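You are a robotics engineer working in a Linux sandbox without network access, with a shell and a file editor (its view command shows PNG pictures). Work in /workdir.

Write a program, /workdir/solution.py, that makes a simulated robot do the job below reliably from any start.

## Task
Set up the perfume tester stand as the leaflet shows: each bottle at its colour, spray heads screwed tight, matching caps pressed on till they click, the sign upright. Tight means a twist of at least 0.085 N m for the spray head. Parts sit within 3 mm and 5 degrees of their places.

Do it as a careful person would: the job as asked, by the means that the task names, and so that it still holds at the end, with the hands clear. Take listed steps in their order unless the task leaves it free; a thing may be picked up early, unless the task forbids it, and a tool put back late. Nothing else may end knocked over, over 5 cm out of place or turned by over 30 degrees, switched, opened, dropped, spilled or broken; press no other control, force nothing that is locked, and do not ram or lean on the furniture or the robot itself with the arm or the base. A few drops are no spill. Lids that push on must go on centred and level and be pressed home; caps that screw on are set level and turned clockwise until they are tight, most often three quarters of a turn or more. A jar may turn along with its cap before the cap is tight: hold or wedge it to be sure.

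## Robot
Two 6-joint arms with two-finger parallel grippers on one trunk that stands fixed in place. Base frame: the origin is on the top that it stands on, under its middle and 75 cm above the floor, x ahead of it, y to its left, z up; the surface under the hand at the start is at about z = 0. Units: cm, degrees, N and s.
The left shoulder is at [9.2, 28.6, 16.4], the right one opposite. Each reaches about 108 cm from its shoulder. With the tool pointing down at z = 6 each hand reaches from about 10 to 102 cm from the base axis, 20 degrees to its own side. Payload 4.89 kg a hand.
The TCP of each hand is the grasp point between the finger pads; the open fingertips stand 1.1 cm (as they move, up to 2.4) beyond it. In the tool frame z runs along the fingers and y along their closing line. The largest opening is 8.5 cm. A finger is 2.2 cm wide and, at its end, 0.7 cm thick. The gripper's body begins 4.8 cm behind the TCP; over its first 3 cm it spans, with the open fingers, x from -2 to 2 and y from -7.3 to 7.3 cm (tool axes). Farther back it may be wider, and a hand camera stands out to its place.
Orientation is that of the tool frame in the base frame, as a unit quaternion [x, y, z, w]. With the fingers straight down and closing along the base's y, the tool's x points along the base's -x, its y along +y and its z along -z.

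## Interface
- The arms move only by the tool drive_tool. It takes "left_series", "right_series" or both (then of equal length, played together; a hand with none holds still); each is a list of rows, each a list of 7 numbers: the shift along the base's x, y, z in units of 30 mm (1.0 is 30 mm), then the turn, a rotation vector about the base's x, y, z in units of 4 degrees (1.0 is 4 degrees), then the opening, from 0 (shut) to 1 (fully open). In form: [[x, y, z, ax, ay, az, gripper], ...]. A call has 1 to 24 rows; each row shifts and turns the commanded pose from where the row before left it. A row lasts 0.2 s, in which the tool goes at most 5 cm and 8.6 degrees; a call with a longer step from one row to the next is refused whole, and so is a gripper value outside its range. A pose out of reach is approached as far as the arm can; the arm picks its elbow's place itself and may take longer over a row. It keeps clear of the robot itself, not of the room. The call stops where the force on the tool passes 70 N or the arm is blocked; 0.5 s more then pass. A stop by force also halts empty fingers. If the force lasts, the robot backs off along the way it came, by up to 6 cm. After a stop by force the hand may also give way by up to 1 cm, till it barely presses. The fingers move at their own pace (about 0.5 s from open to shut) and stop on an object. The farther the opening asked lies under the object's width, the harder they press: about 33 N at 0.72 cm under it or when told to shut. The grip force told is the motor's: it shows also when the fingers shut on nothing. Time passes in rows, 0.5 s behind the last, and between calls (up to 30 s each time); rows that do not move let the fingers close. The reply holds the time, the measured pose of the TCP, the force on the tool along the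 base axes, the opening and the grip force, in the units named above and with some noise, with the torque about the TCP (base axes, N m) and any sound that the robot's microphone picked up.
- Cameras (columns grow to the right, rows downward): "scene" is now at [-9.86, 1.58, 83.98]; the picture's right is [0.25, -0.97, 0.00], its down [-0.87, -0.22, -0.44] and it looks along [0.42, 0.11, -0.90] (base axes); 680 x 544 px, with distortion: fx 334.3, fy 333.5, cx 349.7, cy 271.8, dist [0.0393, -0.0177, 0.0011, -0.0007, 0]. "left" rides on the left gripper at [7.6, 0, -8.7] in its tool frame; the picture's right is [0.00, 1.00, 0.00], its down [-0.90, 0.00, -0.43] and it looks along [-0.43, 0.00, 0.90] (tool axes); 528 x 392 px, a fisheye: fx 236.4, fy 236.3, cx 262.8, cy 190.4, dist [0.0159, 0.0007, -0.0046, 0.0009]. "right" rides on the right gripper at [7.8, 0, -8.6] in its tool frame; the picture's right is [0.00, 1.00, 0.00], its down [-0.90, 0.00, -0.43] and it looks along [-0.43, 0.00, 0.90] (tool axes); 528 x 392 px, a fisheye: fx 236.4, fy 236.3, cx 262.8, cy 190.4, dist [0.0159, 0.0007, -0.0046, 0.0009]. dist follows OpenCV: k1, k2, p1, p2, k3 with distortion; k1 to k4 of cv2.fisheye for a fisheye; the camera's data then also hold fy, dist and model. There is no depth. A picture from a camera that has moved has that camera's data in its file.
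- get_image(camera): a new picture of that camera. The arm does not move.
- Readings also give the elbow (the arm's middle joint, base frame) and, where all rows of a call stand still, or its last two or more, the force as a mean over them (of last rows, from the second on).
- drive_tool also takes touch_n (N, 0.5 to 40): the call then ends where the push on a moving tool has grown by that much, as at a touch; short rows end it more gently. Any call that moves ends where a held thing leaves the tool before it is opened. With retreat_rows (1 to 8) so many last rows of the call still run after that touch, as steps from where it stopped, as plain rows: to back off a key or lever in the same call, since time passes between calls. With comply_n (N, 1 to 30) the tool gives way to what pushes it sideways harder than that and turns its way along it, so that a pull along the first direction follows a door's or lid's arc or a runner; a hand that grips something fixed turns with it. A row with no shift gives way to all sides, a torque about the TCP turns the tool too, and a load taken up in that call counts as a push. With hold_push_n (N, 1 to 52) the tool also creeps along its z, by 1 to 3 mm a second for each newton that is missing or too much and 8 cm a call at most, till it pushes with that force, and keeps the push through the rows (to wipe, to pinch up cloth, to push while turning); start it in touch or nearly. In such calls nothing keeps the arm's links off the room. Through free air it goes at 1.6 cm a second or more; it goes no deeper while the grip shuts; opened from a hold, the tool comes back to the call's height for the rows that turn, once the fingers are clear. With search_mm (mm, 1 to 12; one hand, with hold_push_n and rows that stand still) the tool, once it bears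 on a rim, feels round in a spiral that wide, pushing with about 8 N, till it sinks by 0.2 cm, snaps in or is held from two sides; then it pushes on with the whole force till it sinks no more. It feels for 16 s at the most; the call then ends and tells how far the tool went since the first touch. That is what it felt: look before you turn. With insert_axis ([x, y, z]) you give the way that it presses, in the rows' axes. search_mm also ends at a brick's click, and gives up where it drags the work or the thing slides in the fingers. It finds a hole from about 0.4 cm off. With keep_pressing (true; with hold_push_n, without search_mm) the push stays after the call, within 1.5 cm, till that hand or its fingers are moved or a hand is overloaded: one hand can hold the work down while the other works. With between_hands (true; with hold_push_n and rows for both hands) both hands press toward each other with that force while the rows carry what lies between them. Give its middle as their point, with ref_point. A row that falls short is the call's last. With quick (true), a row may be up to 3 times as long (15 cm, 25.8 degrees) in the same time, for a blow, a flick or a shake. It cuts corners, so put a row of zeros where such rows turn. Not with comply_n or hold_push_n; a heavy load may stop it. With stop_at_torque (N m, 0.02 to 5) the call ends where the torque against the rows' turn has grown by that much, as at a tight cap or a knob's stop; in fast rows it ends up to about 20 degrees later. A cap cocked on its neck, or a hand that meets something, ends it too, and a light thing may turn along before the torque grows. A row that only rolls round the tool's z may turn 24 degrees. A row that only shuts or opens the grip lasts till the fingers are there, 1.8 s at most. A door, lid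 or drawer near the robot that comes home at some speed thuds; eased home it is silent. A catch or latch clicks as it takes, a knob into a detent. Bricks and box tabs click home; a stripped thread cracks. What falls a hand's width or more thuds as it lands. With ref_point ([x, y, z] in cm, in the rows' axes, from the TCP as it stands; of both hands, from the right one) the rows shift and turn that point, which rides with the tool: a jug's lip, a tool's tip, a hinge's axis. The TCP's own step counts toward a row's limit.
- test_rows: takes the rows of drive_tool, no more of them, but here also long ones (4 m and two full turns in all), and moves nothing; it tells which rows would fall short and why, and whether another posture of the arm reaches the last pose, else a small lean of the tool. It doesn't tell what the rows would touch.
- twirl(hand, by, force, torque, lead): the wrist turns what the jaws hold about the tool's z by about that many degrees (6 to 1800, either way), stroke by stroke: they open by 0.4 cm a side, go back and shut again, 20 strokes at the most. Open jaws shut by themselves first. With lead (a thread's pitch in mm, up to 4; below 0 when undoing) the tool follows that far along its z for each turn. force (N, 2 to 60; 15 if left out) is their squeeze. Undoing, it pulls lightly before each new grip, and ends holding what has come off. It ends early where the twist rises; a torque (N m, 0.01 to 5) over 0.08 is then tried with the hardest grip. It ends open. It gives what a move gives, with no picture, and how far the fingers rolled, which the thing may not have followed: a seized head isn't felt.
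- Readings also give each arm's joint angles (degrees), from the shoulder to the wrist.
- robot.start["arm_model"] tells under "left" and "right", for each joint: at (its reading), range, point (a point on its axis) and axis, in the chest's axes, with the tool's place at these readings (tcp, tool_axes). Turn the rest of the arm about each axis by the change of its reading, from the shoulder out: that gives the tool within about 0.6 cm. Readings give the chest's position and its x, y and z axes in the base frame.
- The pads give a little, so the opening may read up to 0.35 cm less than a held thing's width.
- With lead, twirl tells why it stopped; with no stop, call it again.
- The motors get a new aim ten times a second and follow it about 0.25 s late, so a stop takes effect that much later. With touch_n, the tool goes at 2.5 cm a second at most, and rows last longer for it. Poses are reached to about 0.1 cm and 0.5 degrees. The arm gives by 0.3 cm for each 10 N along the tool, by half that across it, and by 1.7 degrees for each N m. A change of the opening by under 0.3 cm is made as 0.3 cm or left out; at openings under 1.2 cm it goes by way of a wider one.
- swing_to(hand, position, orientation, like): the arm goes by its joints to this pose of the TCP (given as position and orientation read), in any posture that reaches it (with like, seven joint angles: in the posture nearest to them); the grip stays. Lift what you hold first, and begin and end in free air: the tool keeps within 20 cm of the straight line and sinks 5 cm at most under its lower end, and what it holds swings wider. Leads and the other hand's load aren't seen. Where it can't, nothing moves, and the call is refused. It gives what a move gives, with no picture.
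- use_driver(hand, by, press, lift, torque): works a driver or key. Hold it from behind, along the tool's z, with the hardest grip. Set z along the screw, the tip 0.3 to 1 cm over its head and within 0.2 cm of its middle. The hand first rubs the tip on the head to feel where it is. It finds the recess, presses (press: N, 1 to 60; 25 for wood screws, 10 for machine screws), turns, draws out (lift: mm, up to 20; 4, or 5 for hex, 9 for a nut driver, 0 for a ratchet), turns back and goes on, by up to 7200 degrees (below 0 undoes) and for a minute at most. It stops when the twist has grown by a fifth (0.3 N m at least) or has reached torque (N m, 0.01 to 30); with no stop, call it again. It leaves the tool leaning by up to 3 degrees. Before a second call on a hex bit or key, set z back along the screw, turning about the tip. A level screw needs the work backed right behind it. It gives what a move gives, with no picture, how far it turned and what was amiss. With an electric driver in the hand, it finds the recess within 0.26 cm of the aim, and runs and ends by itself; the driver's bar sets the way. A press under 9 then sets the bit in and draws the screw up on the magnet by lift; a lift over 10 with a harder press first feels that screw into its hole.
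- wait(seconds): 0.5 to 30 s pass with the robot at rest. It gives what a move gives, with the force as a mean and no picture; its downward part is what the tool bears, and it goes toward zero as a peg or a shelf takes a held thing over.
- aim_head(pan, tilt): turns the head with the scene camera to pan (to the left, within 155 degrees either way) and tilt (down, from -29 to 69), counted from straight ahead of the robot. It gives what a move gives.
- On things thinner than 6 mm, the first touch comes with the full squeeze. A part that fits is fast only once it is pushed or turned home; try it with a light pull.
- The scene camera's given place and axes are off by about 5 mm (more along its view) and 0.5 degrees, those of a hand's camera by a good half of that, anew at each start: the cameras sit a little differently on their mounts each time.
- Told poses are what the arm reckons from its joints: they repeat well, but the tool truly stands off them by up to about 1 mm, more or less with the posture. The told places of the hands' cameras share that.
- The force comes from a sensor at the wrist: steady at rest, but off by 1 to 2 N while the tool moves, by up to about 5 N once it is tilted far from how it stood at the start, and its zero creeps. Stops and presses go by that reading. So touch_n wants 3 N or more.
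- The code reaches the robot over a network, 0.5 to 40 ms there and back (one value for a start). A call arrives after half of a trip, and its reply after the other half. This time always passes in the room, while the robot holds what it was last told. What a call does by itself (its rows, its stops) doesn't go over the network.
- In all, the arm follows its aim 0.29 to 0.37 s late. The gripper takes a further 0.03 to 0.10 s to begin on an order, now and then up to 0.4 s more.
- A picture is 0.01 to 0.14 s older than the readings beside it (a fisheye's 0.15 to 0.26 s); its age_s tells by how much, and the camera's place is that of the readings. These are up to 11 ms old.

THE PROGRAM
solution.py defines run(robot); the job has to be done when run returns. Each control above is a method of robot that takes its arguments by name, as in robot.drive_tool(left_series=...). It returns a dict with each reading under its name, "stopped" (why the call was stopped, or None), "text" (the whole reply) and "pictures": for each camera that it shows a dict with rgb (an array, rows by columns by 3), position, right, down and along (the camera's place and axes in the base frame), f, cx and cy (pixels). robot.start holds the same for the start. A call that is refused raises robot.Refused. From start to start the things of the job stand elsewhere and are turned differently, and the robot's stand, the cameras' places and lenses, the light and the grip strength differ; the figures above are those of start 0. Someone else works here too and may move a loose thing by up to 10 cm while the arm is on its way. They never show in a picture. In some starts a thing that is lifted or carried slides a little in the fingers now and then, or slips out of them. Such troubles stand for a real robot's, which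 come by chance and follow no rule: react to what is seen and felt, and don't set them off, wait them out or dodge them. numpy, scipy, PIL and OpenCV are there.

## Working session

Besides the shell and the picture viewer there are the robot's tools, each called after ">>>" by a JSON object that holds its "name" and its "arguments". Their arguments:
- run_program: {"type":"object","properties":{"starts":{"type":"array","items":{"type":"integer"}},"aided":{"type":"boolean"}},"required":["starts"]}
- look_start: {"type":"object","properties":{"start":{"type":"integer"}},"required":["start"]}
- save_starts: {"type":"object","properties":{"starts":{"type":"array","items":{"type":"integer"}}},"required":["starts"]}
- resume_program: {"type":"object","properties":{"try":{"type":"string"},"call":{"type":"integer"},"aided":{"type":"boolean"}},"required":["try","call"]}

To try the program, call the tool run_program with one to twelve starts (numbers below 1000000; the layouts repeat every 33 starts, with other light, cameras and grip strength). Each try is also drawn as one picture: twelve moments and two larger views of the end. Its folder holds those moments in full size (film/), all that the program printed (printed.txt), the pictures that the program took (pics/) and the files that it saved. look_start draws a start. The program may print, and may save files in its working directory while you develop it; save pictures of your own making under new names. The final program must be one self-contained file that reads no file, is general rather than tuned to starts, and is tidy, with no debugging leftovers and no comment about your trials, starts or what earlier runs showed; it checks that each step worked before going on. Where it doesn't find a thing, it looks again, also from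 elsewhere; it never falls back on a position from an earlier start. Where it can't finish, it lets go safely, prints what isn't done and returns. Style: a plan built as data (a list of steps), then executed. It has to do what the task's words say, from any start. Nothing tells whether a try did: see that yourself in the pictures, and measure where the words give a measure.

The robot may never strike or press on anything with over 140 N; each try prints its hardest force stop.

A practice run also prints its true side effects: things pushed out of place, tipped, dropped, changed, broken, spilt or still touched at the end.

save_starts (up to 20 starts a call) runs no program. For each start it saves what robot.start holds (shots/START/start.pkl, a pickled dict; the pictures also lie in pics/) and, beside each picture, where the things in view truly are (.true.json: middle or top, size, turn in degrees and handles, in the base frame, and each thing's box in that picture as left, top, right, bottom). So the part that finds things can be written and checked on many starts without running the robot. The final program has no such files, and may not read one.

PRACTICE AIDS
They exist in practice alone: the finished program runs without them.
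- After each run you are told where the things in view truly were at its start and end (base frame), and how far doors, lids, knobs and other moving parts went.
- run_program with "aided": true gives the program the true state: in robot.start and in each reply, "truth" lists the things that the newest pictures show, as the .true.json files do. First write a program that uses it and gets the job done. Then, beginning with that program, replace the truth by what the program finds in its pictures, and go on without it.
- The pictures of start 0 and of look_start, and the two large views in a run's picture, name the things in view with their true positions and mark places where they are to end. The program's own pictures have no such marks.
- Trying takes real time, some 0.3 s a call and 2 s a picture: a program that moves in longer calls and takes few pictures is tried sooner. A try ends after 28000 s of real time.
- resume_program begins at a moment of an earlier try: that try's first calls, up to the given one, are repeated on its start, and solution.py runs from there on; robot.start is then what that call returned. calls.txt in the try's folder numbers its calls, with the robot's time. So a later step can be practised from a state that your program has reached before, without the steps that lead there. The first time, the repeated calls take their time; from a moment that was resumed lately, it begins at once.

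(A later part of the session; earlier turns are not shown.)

```bash
cd /workdir; cat src/p3*.py src/p4*.py
```

```text
# ---------------------------------------------------------------------------------- pictures

HUES = {"pink": (292, 362, 0.12), "yellow": (43, 75, 0.15), "blue": (178, 228, 0.18), "green": (95, 168, 0.15),
        "wood": (12, 43, 0.2), "cloth": (238, 284, 0.2)}
PAINTS = (*HUES, "grey", "white", "dark", "any")
CLOTH_TINT = np.array([0.70, 0.58, 1.0])


def ramp(values, low, high):
    return np.clip((values - low) / (high - low), 0, 1)


def paint_maps(rgb):
    """How well each pixel shows each of PAINTS, with the colour cast taken from the table cloth."""
    hue, saturation, value = cv2.split(cv2.cvtColor(rgb, cv2.COLOR_RGB2HSV))
    cloth = (np.abs(hue - 262) < 24) & (saturation > 0.28) & (value > 0.3) & (value < 0.97)
    if cloth.sum() > 2000:
        gains = CLOTH_TINT / np.median(rgb[cloth] / rgb[cloth][:, 2:], axis=0)
        gains = (gains / gains.max()).astype(np.float32)
        rgb = rgb * (gains + (1 - gains) * rgb ** 8)
    hue, saturation, value = cv2.split(cv2.cvtColor(cv2.GaussianBlur(rgb, (0, 0), 0.6), cv2.COLOR_RGB2HSV))
    lit, glare = ramp(value, 0.08, 0.16), 0.45 * ramp(rgb.min(2), 0.8, 0.95)
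    hue -= 11 * (hue < 70) * ramp(rgb[..., 0], 0.9, 0.98) * ramp(-saturation, -0.6, -0.4)  # overexposed wood turns yellow
    maps = [ramp((high - low) / 2 - np.abs((hue - (high + low) / 2 + 180) % 360 - 180), -3, 3)
            * ramp(saturation, pale, pale + 0.12) * lit for low, high, pale in HUES.values()]
    maps[:len(COLOURS)] = np.maximum(maps[:len(COLOURS)], glare)
    return np.array(maps + [ramp(-saturation, -0.32, -0.14) * lit, 2 * rgb.min(2), -2 * rgb.max(2), 0 * hue])


def nudge(values):
    """The pose that shifts by the first three values and turns by the last three."""
    pose = shift(values[:3])
    pose[:3, :3] = Rotation.from_rotvec(values[3:], degrees=True).as_matrix()
    return pose


def sample(image, pixels, method=cv2.INTER_LINEAR):
    return cv2.remap(image, pixels.astype(np.float32), None, method, borderMode=cv2.BORDER_REPLICATE)


class View:
    """A picture of a hand's fisheye camera.  The hand's mount corrects the camera's told pose."""

    def __init__(self, picture, hand, close):
        self.hand, self.close, self.told = hand, close, shift(picture["position"])
        self.told[:3, :3] = np.column_stack([picture["right"], picture["down"], picture["along"]])
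        self.focal, self.middle = np.array([picture["f"], picture["fy"]]), np.array([picture["cx"], picture["cy"]])
        self.lens = [*picture["dist"][::-1], 1]
        self.rgb = picture["rgb"].astype(np.float32) / 255
        self.paints = paint_maps(self.rgb)
        self.clear = self.clear_of_gripper()

    @property
    def pose(self):
        return self.told @ nudge(self.hand.mount)

    def project(self, points, pose=None):
        local = to_local(self.pose if pose is None else pose, points)
        off_axis = np.hypot(local[..., :1], local[..., 1:2]) + 1e-9
        angle = np.arctan2(off_axis, local[..., 2:])
        bent = angle * np.polyval(self.lens, np.minimum(angle, 1.2) ** 2)
        return self.middle + self.focal * local[..., :2] * bent / off_axis

    def clear_of_gripper(self):
        """The pixels inside the lens's circle that the gripper doesn't cover."""
        balls = gripper_balls(round(self.hand.width, 1))
        centres = to_world(self.hand.pose, balls[:, :3])
        ahead = to_local(self.pose, centres)[:, 2] > 2.5
        sizes = self.focal[0] * np.maximum(balls[:, 3], 0.1) / np.linalg.norm(centres - self.pose[:3, 3], axis=1)
        covered, clear = np.zeros((2, *self.rgb.shape[:2]), np.uint8)
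        for pixel, size in zip(self.project(centres[ahead]), sizes[ahead]):
            cv2.circle(covered, pixel.round().astype(int), int(size) + 2, 1, -1)
        cv2.circle(clear, self.middle.astype(int), int(1.06 * self.focal[0]), 1, -1)
        clear[cv2.morphologyEx(np.maximum.accumulate(covered), cv2.MORPH_CLOSE, np.ones((13, 13))) > 0] = 0
        return cv2.erode(clear, np.ones((5, 5)), borderValue=0) > 0

    def cover(self, thing):
        """Leaves out the pixels of a thing that rides with the hand."""
        outline = cv2.convexHull(self.project(to_world(thing.pose, hull_points(thing.kind))).astype(np.int32))
        self.clear &= cv2.fillConvexPoly(np.zeros(self.clear.shape, np.uint8), outline, 1) == 0

    def shows(self, points, things, held=False, grow=0.1):
        """Which points are in the picture with none of the things in front, and at which pixels."""
        pose = self.pose
        pixels, eye = self.project(points, pose), pose[:3, 3]
        columns, rows = np.clip(pixels.round(), 0, np.array(self.clear.shape[::-1]) - 1).astype(int).T
        shown = self.clear[rows, columns] | held
        sight = points[shown] - eye
        ways, lengths = unit(sight), np.linalg.norm(sight, axis=1)
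        shown[shown] = np.all([thing.depth(eye, ways, grow) > lengths - 0.5 for thing in things], axis=0)
        return shown, rows, columns

    def edges(self, thing, others, reach):
        """Looks for the thing's edges up to so many pixels from where they should be.

        Gives the samples' points in the thing's frame, their normals in the picture, and how far
        along these an edge of the right paint lies (NaN where there is none).  From close by, any
        edge counts a little for a load, a shiny head or the sign, which may all show against their own paint.
        """
        pose, shape = self.pose, thing.shape
        eye = to_local(thing.pose, pose[:3, 3])
        chosen, local, outward, crease = shape.outline(eye)
        keep = self.shows(to_world(thing.pose, local), [other for other in others if other is not thing], thing.held)[0]
        keep &= shape.depth(eye, unit(local - eye), -0.1) > np.linalg.norm(local - eye, axis=1) - 0.1
        chosen, local, outward, crease = chosen[keep], local[keep], outward[keep], crease[keep]
        if len(local) < 2:
            return np.zeros((0, 3)), np.zeros((0, 2)), np.zeros(0)
        pixels, ahead, outside = self.project(to_world(thing.pose, local + 0.02 * np.array(
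            [0 * local, shape.tangents[chosen], outward])).reshape(3, -1, 3), pose)
        normals = unit(ahead - pixels)[:, ::-1] * (1, -1)
        normals *= np.sign(((outside - pixels) * normals).sum(1))[:, None]
        steps = np.arange(-reach - 2, reach + 2.1, 0.5)
        probes = pixels[:, None] + normals[:, None] * steps[:, None]
        colours = sample(self.rgb, probes, cv2.INTER_CUBIC)
        contrast = np.linalg.norm(colours[:, 2:] - colours[:, :-2], axis=2)
        before, peak, after = contrast[:, 2:-4], contrast[:, 3:-3], contrast[:, 4:-2]
        numbers = thing.paint_numbers(chosen)
        paint = sample(self.paints.reshape(-1, self.paints.shape[2]), probes + np.outer(numbers, (0, len(self.rgb)))[:, None])
        leaves = np.maximum(ramp(paint[:, 1:-7] - paint[:, 7:-1], 0.05, 0.4), 0.35 * (self.close and (thing.held or thing.kind in ("head", "sign"))))
        leaves[crease | (numbers == PAINTS.index("any"))] = 1
        merit = np.sqrt(peak) * leaves * (peak >= before) * (peak > after) * (peak > 0.03) / (1 + (steps[4:-4] / reach) ** 2)
        best = np.arange(len(local)), merit.argmax(1)
        offsets = steps[4:-4][best[1]] + 0.25 * (before - after)[best] / (before - 2 * peak + after - 1e-9)[best]
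        return local, normals, np.where(merit[best] > 0, offsets, np.nan)

    def support(self, thing, others):
        """For each edge sample in view, how well the picture bears it out (0 to 1)."""
        return np.nan_to_num(np.exp(-(self.edges(thing, others, 2)[2] / 1.1) ** 2))


# ---------------------------------------------------------------------------------- fitting

FREE = (1, 1, 1, 15, 15, 15)
SLIDING = (1, 1, 0, 0, 0, 15)
RESTING = (1, 1, 0.05, 1, 1, 15)
IN_GRIP = (0.08, 0.05, 0.15, 0.2, 1, 0.5)
EDGE_ON = (0, 0.05, 0, 0.4, 0, 0.5)
IN_HOLDER = (0.15, 0.15, 0.05, 1, 1, 1)
IN_SLOT = (0.03, 0.03, 0, 0.2, 0.2, 0.2)
MOUNT = (0.4, 0.4, 0.6, 0.4, 0.4, 0.4)


def fit(views, things, others, spread, reaches=(5, 3, 2), axes=None, with_mount=False):
    """Moves the things, and if asked the camera's mount, so that their edges meet those in the views.

    The spread tells how far a thing may be off along and about the given axes (the base's by default).
    """
    hand, others = views[0].hand, [*others, *(thing for thing in things if thing not in others)]
    frames = [shift(thing.centre) for thing in things]
    for frame in frames:
        frame[:3, :3] = np.eye(3) if axes is None else axes[:3, :3]
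    origins, mount = [inverse(frame) @ thing.pose for frame, thing in zip(frames, things)], hand.mount
    scale = np.concatenate([np.multiply(MOUNT, with_mount), np.tile(spread, len(things))])
    basis = np.diag(scale)[scale > 0]

    def apply(state):
        values = (state @ basis).reshape(-1, 6)
        hand.mount = mount + values[0]
        for thing, frame, origin, value in zip(things, frames, origins, values[1:]):
            thing.pose = frame @ nudge(value) @ origin

    def positions(state):
        apply(state)
        return np.concatenate([(view.project(to_world(thing.pose, local)) * normals).sum(1)
                               for view, thing, local, normals, _ in matches])

    state, trust = np.zeros(len(basis)), 0.2 if views[0].close else 1.0  # errors in one picture are much alike
    for reach in reaches:
        matches = [(view, thing, *view.edges(thing, others, reach)) for view in views for thing in things]
        offsets = np.concatenate([match[-1] for match in matches])
        found = np.isfinite(offsets)
        now = positions(state)
        slopes = np.array([positions(state + 1e-3 * axis) - now for axis in np.eye(len(state))]).T[found] / 1e-3
        offsets, step = offsets[found], 0 * state
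        for tolerance in reach * np.array([1, 0.6, 0.4, 0.3, 0.3]):
            weighted = trust * slopes.T / (1 + ((offsets - slopes @ step) / tolerance) ** 2)
            step = np.linalg.solve(weighted @ slopes + np.eye(len(state)), weighted @ offsets - state)
        state = state + step
        apply(state)


def support(views, thing, others):
    """The share of the thing's edges that the views bear out; few edges in view count against it."""
    shares = np.concatenate([view.support(thing, others) for view in views])
    return shares.sum() / (len(shares) + 8)


def rated_fit(views, guess, others, spread, reaches, axes=None):
    """Fits the guess; gives its support and its pose."""
    fit(views, [guess], others, spread, reaches, axes)
    return support(views, guess, others), guess.pose


# ---------------------------------------------------------------------------------- finding

LANDMARKS = {  # kind: the paint, place and size of a blob that gives it away
    "stand": ("green", (pocket_x("green"), LABEL_ROW, STAND_TOP), 0.9), "board": ("wood", (0, 0, BOARD_TOP), 7.0),
    "bottle": ("own", (0, 0, 3.0), 1.2), "cap": ("own", (0, 0, 2.0), 1.1), "head": ("grey", (0, 0, 5.9), 0.7)}
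FIXTURES = ("stand", "board")
GREY = PAINTS.index("grey")
ENOUGH_SUPPORT = {"stand": 0.38, "board": 0.4, "sign": 0.4, "bottle": 0.38, "cap": 0.48, "head": 0.47}


def body_points(kind):
    """The hull of a part without a spray head's tube, which may hang in a hole."""
    points = hull_points(kind)
    return points[points[:, 2] >= COLLAR_FOOT - 0.01] if kind == "head" else points


def settled(kind, poses, known):
    """The poses raised or lowered till the part rests on the table or on a fixture."""
    points, poses = to_world(poses, body_points(kind)), poses.copy()
    ground = np.zeros(points.shape[:2])
    for fixture in (thing for thing in known if thing.kind in FIXTURES):
        local = to_local(fixture.pose, points)[..., :2]
        for _, centre, half in fixture.shape.solids:
            ground = np.maximum(ground, (np.abs(local - centre[:2]) < half[:2] - 0.1).all(-1) * (centre[2] + half[2]))
    poses[:, 2, 3] += np.maximum((ground - points[..., 2]).max(1), -poses[:, 2, 3])
    return poses


def overlaps(thing, others):
    """Whether the thing reaches into one of the others, or is that very thing once more."""
    points = to_world(thing.pose, body_points(thing.kind))
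    return any(other.distance(points).min() < -0.6 or other.kind == thing.kind and other.distance(points.mean(0)) < 0
               for other in others if other is not thing)


class Space:
    """A grid over the table whose cells hold how well the views agree on each paint there."""

    def __init__(self, views, known, step, height):
        eyes = np.array([view.pose[:2, 3] for view in views])
        self.views, self.step, self.low = views, step, np.append(eyes.min(0) - 26, step / 2)
        axes = [np.arange(low, high, step) for low, high in zip(self.low, (*eyes.max(0) + 26, height))]
        self.cells = np.stack(np.meshgrid(*axes, indexing="ij"), axis=-1)
        points = self.cells.reshape(-1, 3)
        votes, counts = np.zeros((GREY + 1, len(points)), np.float32), np.zeros(len(points), np.float32)
        for view in views:
            shown, rows, columns = view.shows(points, known)
            votes[:, shown] += view.paints[:len(votes), rows[shown], columns[shown]]
            counts += shown
        self.agreement = (votes / (counts + 0.7)).reshape(-1, *self.cells.shape[:3])

    def read(self, paints, points):
        indices = np.clip(((points - self.low) / self.step).round().astype(int), 0, np.array(self.cells.shape[:3]) - 1)
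        return self.agreement[(paints, *np.moveaxis(indices, -1, 0))]

    def blobs(self, paint, size, level=None):
        """The middles of blobs of this paint, the clearest first; with a level, only at that height."""
        layers = slice(None) if level is None else slice(int(level / self.step), int(level / self.step) + 1)
        field, cells = self.agreement[PAINTS.index(paint)][:, :, layers], self.cells[:, :, layers]
        narrow, wide = (ndimage.gaussian_filter(field, np.multiply(sigmas, size / self.step)) for sigmas in ((0.8, 0.8, 0.8), (2, 2, 0.8)))
        contrast = narrow - wide
        peaks = (contrast == ndimage.maximum_filter(contrast, 2 * int(1.3 * size / self.step) + 1)) & (contrast > 0.07)
        return cells[peaks][np.argsort(-contrast[peaks])]

    def likeness(self, thing, poses):
        """For each pose, how much more of the thing's paint lies just inside its edges than just outside."""
        shape = thing.shape
        samples = np.flatnonzero(thing.paint_numbers(slice(None)) <= GREY)
        samples = samples[::len(samples) // 70 + 1]
        paints, outward = thing.paint_numbers(samples), unit(shape.outward[samples])
        surface = shape.points[samples] + np.abs(shape.radii[samples, None]) * outward
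        label = 0.7 * (thing.kind == "bottle")
        inside, outside = (np.minimum(self.read(paints, points) + label * self.read(GREY, points), 1)
                           for points in (to_world(poses, surface + outward * self.step * depth) for depth in (-0.6, 1.6)))
        if thing.kind in FIXTURES:
            inside += self.read(PAINTS.index("cloth"), to_world(poses, surface + outward * self.step * 1.6))
        return (inside - 0.7 * outside).mean(1)

    def guesses(self, thing, blob, known, keep=4):
        """The few likeliest and clearly different poses of the thing with its landmark near the blob."""
        random, (_, landmark, size) = np.random.default_rng(0), LANDMARKS[thing.kind]
        loose = thing.kind not in FIXTURES
        count = 3000 if loose else 15000
        angles = random.uniform(0, 360, (count, 3))
        angles[:, 1] = loose * np.choose(np.arange(count) % 6, [0, 90, 90, 90, angles[:, 1] / 2, angles[:, 1] / 12])
        angles[angles[:, 1] == 90, 2] = 0
        spread = np.array([1, 1, 0]) * max(0.7 * size, 0.8 * self.step)

        def rated(turns, places):
            poses = np.tile(np.eye(4), (len(places), 1, 1))
            poses[:, :3, :3], poses[:, :2, 3] = turns.as_matrix(), (places - turns.apply(landmark))[:, :2]
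            poses = settled(thing.kind, poses, known) if loose else poses
            return self.likeness(thing, poses), poses

        turns, places = Rotation.from_euler("ZXZ", angles, degrees=True), blob + random.normal(size=(count, 3)) * spread
        ratings, poses = rated(turns, places)
        for _ in range(keep):
            best = ratings.argmax()
            turned, place, telling = turns[best], places[best], poses[:, :3, 2 if loose else 0]
            ratings[angle_between(telling, telling[best]) < 40] = -1
            for share in (0.8, 0.4, 0.2, 0.1):
                tries = (Rotation.from_rotvec(random.normal(size=(150, 3)) * (0, 0, 10 * share), degrees=True) * turned,
                         place + random.normal(size=(150, 3)) * spread * share)
                rating, nearby = rated(*tries)
                turned, place = (choices[rating.argmax()] for choices in tries)
            yield thing.at(nearby[rating.argmax()])


def about_centre(thing, rotation):
    return thing.at(shift(thing.centre) @ rotation @ shift(-thing.centre) @ thing.pose)


def levelled(thing, known):
    """The part as it would rest if it stood upright or lay flat, whichever is nearer."""
    sides = np.vstack([thing.pose[:3, :3].T, -thing.pose[:3, :3].T])
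    if thing.kind != "bottle":
        sides = np.array([thing.axis, -thing.axis, unit(Z - thing.axis * thing.axis[2])])
    pose = about_centre(thing, turn_onto(sides[sides[:, 2].argmax()], Z)).pose
    return thing.at(settled(thing.kind, pose[None], known)[0])


def polished(views, guess, known):
    """The best of a free fit, a level one, and fits from further along the axis or turned round."""
    def rated(thing):
        fit(views, [thing], known, FREE, (3, 2, 2))
        level = levelled(thing, known)
        fit(views, [level], known, SLIDING, (3, 2, 2))
        afloat = abs(settled(thing.kind, thing.pose[None], known)[0, 2, 3] - thing.pose[2, 3]) > 0.5
        return [(support(views, level, known) - overlaps(level, known), level),
                (support(views, thing, known) - overlaps(thing, known) - 0.03 - 0.05 * afloat, thing)]

    options = rated(guess)
    rating, thing = max(options, key=lambda option: option[0])
    if thing.kind != "cap" and tilt(thing.pose) > 45 and rating > 0.3:
        middle = to_world(thing.pose, np.array(LANDMARKS[thing.kind][1]))
        for pose in (*(thing.pose @ shift(Z * step) for step in (-1.2, -0.6, 0.6, 1.2)), turn_about(middle, Z, 180) @ thing.pose):
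            options += rated(thing.at(pose))
    return max(options, key=lambda option: option[0])


def mouth_contrast(views, cap, known, end):
    """How uneven the cap's end face looks: the closed end is plain, the open one shaded within."""
    angles = np.arange(16) * np.pi / 8
    face = np.array([(radius * np.cos(a), radius * np.sin(a), end * CAP_HEIGHT) for radius in (0.4, 0.8, 1.35) for a in angles])
    points, total, weights = to_world(cap.pose, face), 0.0, 0.0
    for view in views:
        sight = view.pose[:3, 3] - points.mean(0)
        facing = (2 * end - 1) * cap.axis @ unit(sight)
        if facing > 0.25 and view.shows(points, [other for other in known if other is not cap])[0].all():
            brightness, weight = sample(view.rgb, view.project(points)[None])[0].sum(1), (facing * 30 / np.linalg.norm(sight)) ** 2
            total, weights = total + weight * brightness.std() / brightness.mean(), weights + weight
    return total / weights if weights else np.nan


def right_way_round(views, cap, known):
    """The cap with its frame at its open end; an end that no view shows counts as halfway plain."""
    foot, top = (np.nan_to_num(mouth_contrast(views, cap, known, end), nan=0.13) for end in (0, 1))
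    return cap if foot >= top else cap.at(cap.pose @ turn_about(cap.shape.centre, X, 180))


def find(space, kind, colour, known, count=1):
    """Up to so many things of this kind that aren't known yet, the best borne out first."""
    views, (paint, landmark, size) = space.views, LANDMARKS[kind]
    blobs = space.blobs(colour if paint == "own" else paint, size, landmark[2] if kind in FIXTURES else None)
    blobs = [blob for blob in blobs[:60] if all(thing.distance(blob) > 0.2 for thing in known)][:2 + 3 * count]
    guesses = [guess for blob in blobs for guess in space.guesses(Thing(kind, None, colour), blob, known)]
    rated, found = [], []
    for guess in (guess for guess in guesses if not overlaps(guess, known)):
        fit(views, [guess], known, SLIDING, (8, 5, 4) if kind in FIXTURES else (4, 2))
        rated.append((support(views, guess, known), guess))
    rated.sort(key=lambda option: -option[0])
    if kind not in FIXTURES:
        rated = sorted((polished(views, guess, known) for _, guess in rated[:2 + 2 * count]), key=lambda option: -option[0])
    for rating, thing in rated:
        if rating > ENOUGH_SUPPORT[kind] and len(found) < count and not overlaps(thing, found):
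            found.append(right_way_round(views, thing, known) if kind == "cap" else thing)
    return found


def holder_place(board, along=0.0, lean=0.0):
    """The pose of the sign in the board's holder."""
    return board.pose @ shift(HOLDER_ROW, HOLDER_MIDDLE + along, BOARD_TOP) @ turn(Y, lean) @ turn(Z, -90)


def slot_place(lean=0.0):
    """The pose of the sign in the stand's slot, in the stand's frame."""
    return shift(0, SLOT_ROW, SLOT_FLOOR) @ turn_about(Z * SLOT_DEPTH / 2, X, lean)


def find_sign(views, board, stand, known):
    """The sign, if it stands in the holder or in the slot."""
    poses = [holder_place(board, along, lean) for along, lean in product((0, -1.5, 1.5), (-4, 0, 4))]
    poses += [stand.pose @ slot_place(lean) for lean in (-2, 2)]
    rating, pose = max((rated_fit(views, Thing("sign", pose), known, (1, 0.3, 0.1, 4, 1, 2), (6, 4, 3, 2), pose) for pose in poses),
                       key=lambda option: option[0])
    return [Thing("sign", pose)] if rating > ENOUGH_SUPPORT["sign"] else []
```

```bash
cd /workdir; cat src/p5*.py src/p6*.py
```

```text
# ---------------------------------------------------------------------------------- arm model

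FULL_OPENING = 8.5
SELF_GAP = 3.0
ROW_SHIFT, ROW_TURN = 4.0, 7.5


def fingertip(width):
    """How far beyond the TCP the fingertips stand at this opening; they travel on an arc."""
    return np.sqrt(5.75 ** 2 - (width / 2 - 0.57) ** 2) - 3.3


def between(a, b, count):
    return [np.add(a, np.subtract(b, a) * step) for step in np.linspace(0, 1, count)]


@lru_cache
def gripper_balls(width):
    """Rows of (x, y, z, radius) in the tool frame that cover the gripper and its camera."""
    half, tip = width / 2, fingertip(width)
    swing = np.arctan2(tip + 3.3, half - 0.57) - np.radians(49.9)
    crank = (3.06 + 3.15 * np.cos(swing) + 0.4 * np.sin(swing), -8.35 + 3.15 * np.sin(swing) - 0.4 * np.cos(swing))
    finger = [(x, half + y, tip - z, 0) for x, y, z in product((-1.1, -0.37, 0.37, 1.1), (0, 0.75), (0, 0.7, 1.6, 2.6, 3.7))]
    finger += [(x, half + 1.0, tip - z, 0.36) for x, z in product((-0.4, 0.4), (0.9, 1.8, 2.7, 3.6))]
    for x in (-0.8, 0.8):
        finger += between((x, half + 0.75, tip - 4.35, 0.6), (x, half + 1.7, tip - 4.5, 0.6), 2)
        finger += between((x, half + 2.5, tip - 4.8, 0.7), (x, *crank, 0.8), 5)
        finger += between((1.85 * x, 1.32, -7.6, 0.55), (1.85 * x, 0.75 * half + 0.9, tip - 5.9, 0.55), 4)
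    finger += [(0, 2.7, -8.2, 1.6), (0, 1.0, -6.3, 1.6), (-4.8, 1.0, -9.0, 1.1), (-4.8, 1.0, -11.0, 1.1),
               (7.3, 0.7, -9.7, 1.3), (8.4, 0.7, -9.0, 1.2), (8.8, 0.7, -10.2, 1.3), (5.2, 0.4, -11.4, 0.8)]
    body = [(2.9 * np.cos(a), 2.9 * np.sin(a), -11.0, 1.0) for a in np.arange(12) * np.pi / 6]
    body += [(0, 0, -z, 3.95) for z in (13.5, 16, 18.5, 21)]
    return np.vstack([finger, np.multiply(finger, (1, -1, 1, 1)), body])


def placed(poses, balls):
    """The balls, given in the tool frame, at each of the poses."""
    return np.concatenate([to_world(poses, balls[:, :3]), np.broadcast_to(balls[:, 3:], (len(poses), len(balls), 1))], axis=2)


def balls_along(a, b, radius, count):
    """Balls along the line from a to b, for many such lines at once."""
    centres = a[:, None] + (b - a)[:, None] * np.linspace(0, 1, count)[:, None]
    return np.concatenate([centres, np.full((len(a), count, 1), radius)], axis=2)


def gap_to_rod(balls, a, b, radius):
    """The smallest gap between each set of balls and its rod from a to b."""
    offsets, rod = balls[..., :3] - a[:, None], b - a
    along = np.clip(offsets @ (rod / (rod ** 2).sum(1, keepdims=True))[..., None], 0, 1)
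    offsets -= along * rod[:, None]
    return (np.sqrt(np.einsum("...i,...i", offsets, offsets)) - balls[..., 3]).min(1) - radius


class Arm:
    """Closed-form kinematics of one arm, elbow up, for many tool poses at once."""

    def __init__(self, name, start):
        model = start["arm_model"][name]
        base, shoulder, _, elbow, wrist, fork, flange = np.array(model["point"])
        across, roll = np.array(model["axis"])[[1, 5]]
        self.side = 1 if name == "left" else -1
        self.base = base + start["chest position"]
        self.limits = np.delete(np.array(model["range"]), 2, axis=0)
        self.upper, self.fore = (np.linalg.norm(np.cross(link, across)) for link in (elbow - shoulder, wrist - elbow))
        self.offset, self.link = abs((fork - base) @ across), abs((flange - fork) @ roll)
        self.tool = np.linalg.norm(np.cross(model["tcp"] - fork, roll))

    def solve(self, poses):
        """Joint angles (NaN out of reach), and the directions and points that lay the arm out."""
        tool_x, tool_z = poses[:, :3, 0], poses[:, :3, 2]
        wrist = poses[:, :3, 3] - self.tool * tool_z - self.base
        with np.errstate(invalid="ignore"):
            bearing = np.arctan2(wrist[:, 1], wrist[:, 0]) + self.side * np.arcsin(self.offset / np.hypot(*wrist[:, :2].T))
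            ahead = np.outer(np.cos(bearing), X) + np.outer(np.sin(bearing), Y)
            across = np.cross(Z, ahead)
            link = unit(np.cross(tool_z, across))
            fork = wrist - self.link * link
            out, up = (fork * ahead).sum(1), fork[:, 2]
            bend = np.arccos((out ** 2 + up ** 2 - self.upper ** 2 - self.fore ** 2) / (2 * self.upper * self.fore))
        lean = np.arctan2(out, up) - np.arctan2(self.fore * np.sin(bend), self.upper + self.fore * np.cos(bend))
        joints = np.degrees(np.stack([
            -self.side * bearing, lean, bend, lean + bend + np.arctan2(link[:, 2], (link * ahead).sum(1)),
            np.pi / 2 + self.side * np.arcsin(np.clip((tool_z * across).sum(1), -1, 1)),
            self.side * np.arctan2((np.cross(link, tool_x) * tool_z).sum(1), -(link * tool_x).sum(1))], axis=1))
        elbow = self.upper * (ahead * np.sin(lean)[:, None] + np.outer(np.cos(lean), Z))
        return joints, -self.side * across, self.base + elbow, self.base + fork, self.base + wrist

    def joints(self, poses):
        return self.solve(poses)[0]

    def body(self, poses, width):
        """For each pose: balls that cover the arm from the forearm on, balls for the rest, and the room to its own limits."""
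        joints, inward, elbow, fork, wrist = self.solve(poses)
        base, backward = np.broadcast_to(self.base, elbow.shape), unit(fork - wrist)
        gripper, bulk = (placed(poses, balls) for balls in (gripper_balls(round(width, 1)), gripper_balls(FULL_OPENING)))
        knuckle, shoulder = fork - self.offset * inward, base + 13.8 * inward
        wrists = np.concatenate([balls_along(knuckle - inward, fork, 4.5, 5), balls_along(fork + 2 * backward, wrist, 4.5, 5),
                                 balls_along(wrist, wrist - 2 * poses[:, :3, 2], 4.5, 2)], axis=1)
        rods = [(base - 14 * Z, base + 2 * Z, 6.8, 4), (base + 4 * inward, base + 15.8 * inward, 6.2, 4),
                (shoulder, elbow + 13.8 * inward, 5.3, 10), (elbow + 2 * inward, elbow + 14 * inward, 6.0, 4),
                (elbow, knuckle, 4.3, 10)]
        gaps = [gap_to_rod(np.concatenate([bulk, wrists], axis=1), *rod[:3]) for rod in rods[:3]]
        gaps.append(gap_to_rod(bulk, *rods[4][:3]) + 0.3)
        links = np.concatenate([balls_along(*rod) for rod in rods], axis=1)
        angles = np.column_stack([joints - self.limits[:, 0] - 4, self.limits[:, 1] - 3 - joints, joints[:, 2] - 12,
                                  68 - np.abs(joints[:, 4] - 90)])
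        spare = np.minimum(angles.min(1) / 2, np.min(gaps, axis=0) - SELF_GAP)
        return np.concatenate([gripper, wrists, links[:, -7:]], axis=1), links[:, :-7], spare

    def glide(self, start, goal, curved):
        """Poses, a row apart, along which the wrist joints turn evenly: straight, or on an arc about the base."""
        ends = []
        for pose in (start, goal):
            offset, bearing = pose[:3, 3] - self.base, -self.side * self.joints(pose[None])[0, 0]
            wrist = Rotation.from_matrix((turn(Z, -bearing) @ pose @ turn(Y, 180))[:3, :3]).as_euler("YXZ", degrees=True)
            ends.append([*offset, heading(offset), np.hypot(*offset[:2]), bearing - heading(offset), *wrist])

        def poses_along(count):
            x, y, z, angle, radius, lead, *wrist = np.linspace(*ends, count + 1).T
            if curved:
                x, y = radius * np.cos(np.radians(angle)), radius * np.sin(np.radians(angle))
            poses = np.tile(np.eye(4), (count + 1, 1, 1))
            poses[:, :3, :3] = (Rotation.from_euler("Z", heading((x, y)) + lead, degrees=True)
                                * Rotation.from_euler("YXZ", np.column_stack(wrist), degrees=True)).as_matrix()
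            poses[:, :3, 3] = self.base + np.column_stack([x, y, z])
            return poses @ turn(Y, 180)

        probe = poses_along(24)
        return poses_along(int(np.ceil(24 * row_lengths(probe[:-1], probe[1:]).max() + 1e-6)))[1:]


def row_lengths(a, b, step=ROW_SHIFT):
    """How many rows it takes from pose a to pose b."""
    return np.maximum(np.linalg.norm(b[..., :3, 3] - a[..., :3, 3], axis=-1) / step,
                      np.linalg.norm(turn_between(a, b), axis=-1) / ROW_TURN)


def straight(start, goal, step=ROW_SHIFT):
    """Poses, a row apart, on the straight way from start to goal."""
    count = int(np.ceil(row_lengths(start, goal, step) + 1e-6))
    shares = np.arange(1, count + 1)[:, None] / count
    poses = np.tile(start, (count, 1, 1))
    poses[:, :3, :3] = Rotation.from_rotvec(shares * turn_between(start, goal), degrees=True).as_matrix() @ start[:3, :3]
    poses[:, :3, 3] += shares * (goal[:3, 3] - start[:3, 3])
    return poses


# ---------------------------------------------------------------------------------- hands

ROWS_PER_CALL = 22
GIVE = 0.045  # cm that the arm yields for each newton


def raised(pose, by):
    return shift(Z * by) @ pose


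class Hand:
    """One arm with its gripper and camera: its last readings, and what it holds.

    The grip is the tool's pose in the frame of the load.
    """

    def __init__(self, robot, name):
        self.robot, self.name, self.arm = robot, name, Arm(name, robot.start)
        self.mount, self.calibrated, self.touched = np.zeros(6), False, None
        self.opening, self.load, self.grip, self.held_width = FULL_OPENING, None, None, 0.0
        self.read(robot.start)
        self.eye = to_local(self.pose, np.array(robot.start["pictures"][name]["position"]))

    def read(self, reply):
        self.reply, self.width = reply, reply[f"{self.name}_width"]
        self.pose = shift(reply[f"{self.name}_position"])
        self.pose[:3, :3] = Rotation.from_quat(reply[f"{self.name}_orientation"]).as_matrix()
        if self.touched and any(sound in str(reply.get("heard")) for sound in ("click", "snap")):
            self.touched.clicked = True
        if self.load is None:
            return
        load, load.pose = self.load, self.pose @ inverse(self.grip)
        if self.width < 0.2:
            load.held, self.load = False, None
            raise Setback(f"the {load} slipped out of the fingers")
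        if abs(self.width - self.held_width) > 0.3:
            self.held_width = self.width
            raise Setback(f"the {load} shifted in the fingers")

    def call(self, control, **arguments):
        """Runs one of the robot's controls; gives the reason why it stopped early, if it did."""
        try:
            self.read(getattr(self.robot, control)(**arguments))
        except self.robot.Refused as refusal:
            raise Setback(f"the robot refused a move: {refusal}") from refusal
        return self.reply["stopped"]

    def send(self, poses, **options):
        """Drives through the poses, a row each, from where the tool is."""
        before = np.concatenate([self.pose[None], poses[:-1]])
        rows = np.column_stack([(poses - before)[:, :3, 3] / 3, turn_between(before, poses) / 4,
                                np.full(len(poses), self.opening / FULL_OPENING)])
        return self.call("drive_tool", **{f"{self.name}_series": rows.tolist()}, **options)

    def stay(self, rows=2, **options):
        return self.send(np.repeat(self.pose[None], rows, axis=0), **options)

    def follow(self, poses, **options):
        """Drives along the poses and comes to rest; gives the reason why it stopped early, if it did."""
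        for first in range(0, len(poses), ROWS_PER_CALL):
            part = poses[first:first + ROWS_PER_CALL]
            stopped = self.send(np.concatenate([straight(self.pose, part[0]), part[1:], part[-1:]]), **options)
            if stopped:
                return stopped
            if row_lengths(self.pose, part[-1]) > 0.5:
                return "it fell short"
        return None

    def move(self, poses, **options):
        """Like follow, where any stop is a setback."""
        stopped = self.follow(poses, **options)
        if stopped:
            raise Setback(f"the {self.name} hand was stopped: {stopped}")

    def move_to(self, pose, step=ROW_SHIFT, **options):
        self.move(straight(self.pose, pose, step), **options)

    def feel_to(self, pose, force=4, step=0.3):
        """Goes slowly to the pose or till it touches something; gives how far short it ended."""
        self.follow(straight(self.pose, pose, step), touch_n=force)
        return np.linalg.norm(pose[:3, 3] - self.pose[:3, 3])

    def push(self, force, rows=6, **options):
        """Pushes straight down, then eases off; gives the height that the tool got to."""
        self.stay(rows, hold_push_n=force, insert_axis=[0, 0, -1], **options)
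        reached = self.pose
        self.send(raised(reached, GIVE * max(self.reply[f"{self.name}_force"][2], 0))[None])
        return reached[2, 3]

    def set_fingers(self, opening):
        self.opening = min(opening, FULL_OPENING)
        self.stay(1)

    def take(self, thing, grip, width):
        """Shuts the fingers on the thing and checks that they stop at its width."""
        opening = self.opening
        self.set_fingers(0)
        if abs(self.width - width) > 0.3:
            self.stay(3)
        if abs(self.width - width) > 0.3:
            found = self.width
            self.set_fingers(opening)
            raise Setback(f"the fingers shut to {found:.1f} cm on the {thing}")
        self.load, self.touched, self.grip, self.held_width = thing, thing, grip, self.width
        thing.pose, thing.held = self.pose @ inverse(grip), True

    def let_go(self, opening):
        self.load.held, self.load = False, None
        self.set_fingers(opening)

    def look(self, close=True):
        return View(self.robot.get_image(camera=self.name)["pictures"][self.name], self, close)

    def check_grip(self, view, others):
        """Measures how the load really sits in the fingers: much as it did, or slid down."""
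        load, options = self.load, []
        spread, sags = (EDGE_ON, [0]) if load.kind == "sign" else (IN_GRIP, (0, 0.3, 0.6, 0.9, 1.2))
        for sag in sags:
            rating, pose = rated_fit([view], load.at(raised(load.pose, -sag)), others, spread, (5, 3, 2), self.pose)
            options.append((rating - 0.03 * (sag > 0), pose))
        rating, pose = max(options, key=lambda option: option[0])
        if rating < 0.24:
            raise Setback(f"the {load} doesn't sit in the fingers as it should")
        load.pose, self.grip = pose, inverse(pose) @ self.pose
```

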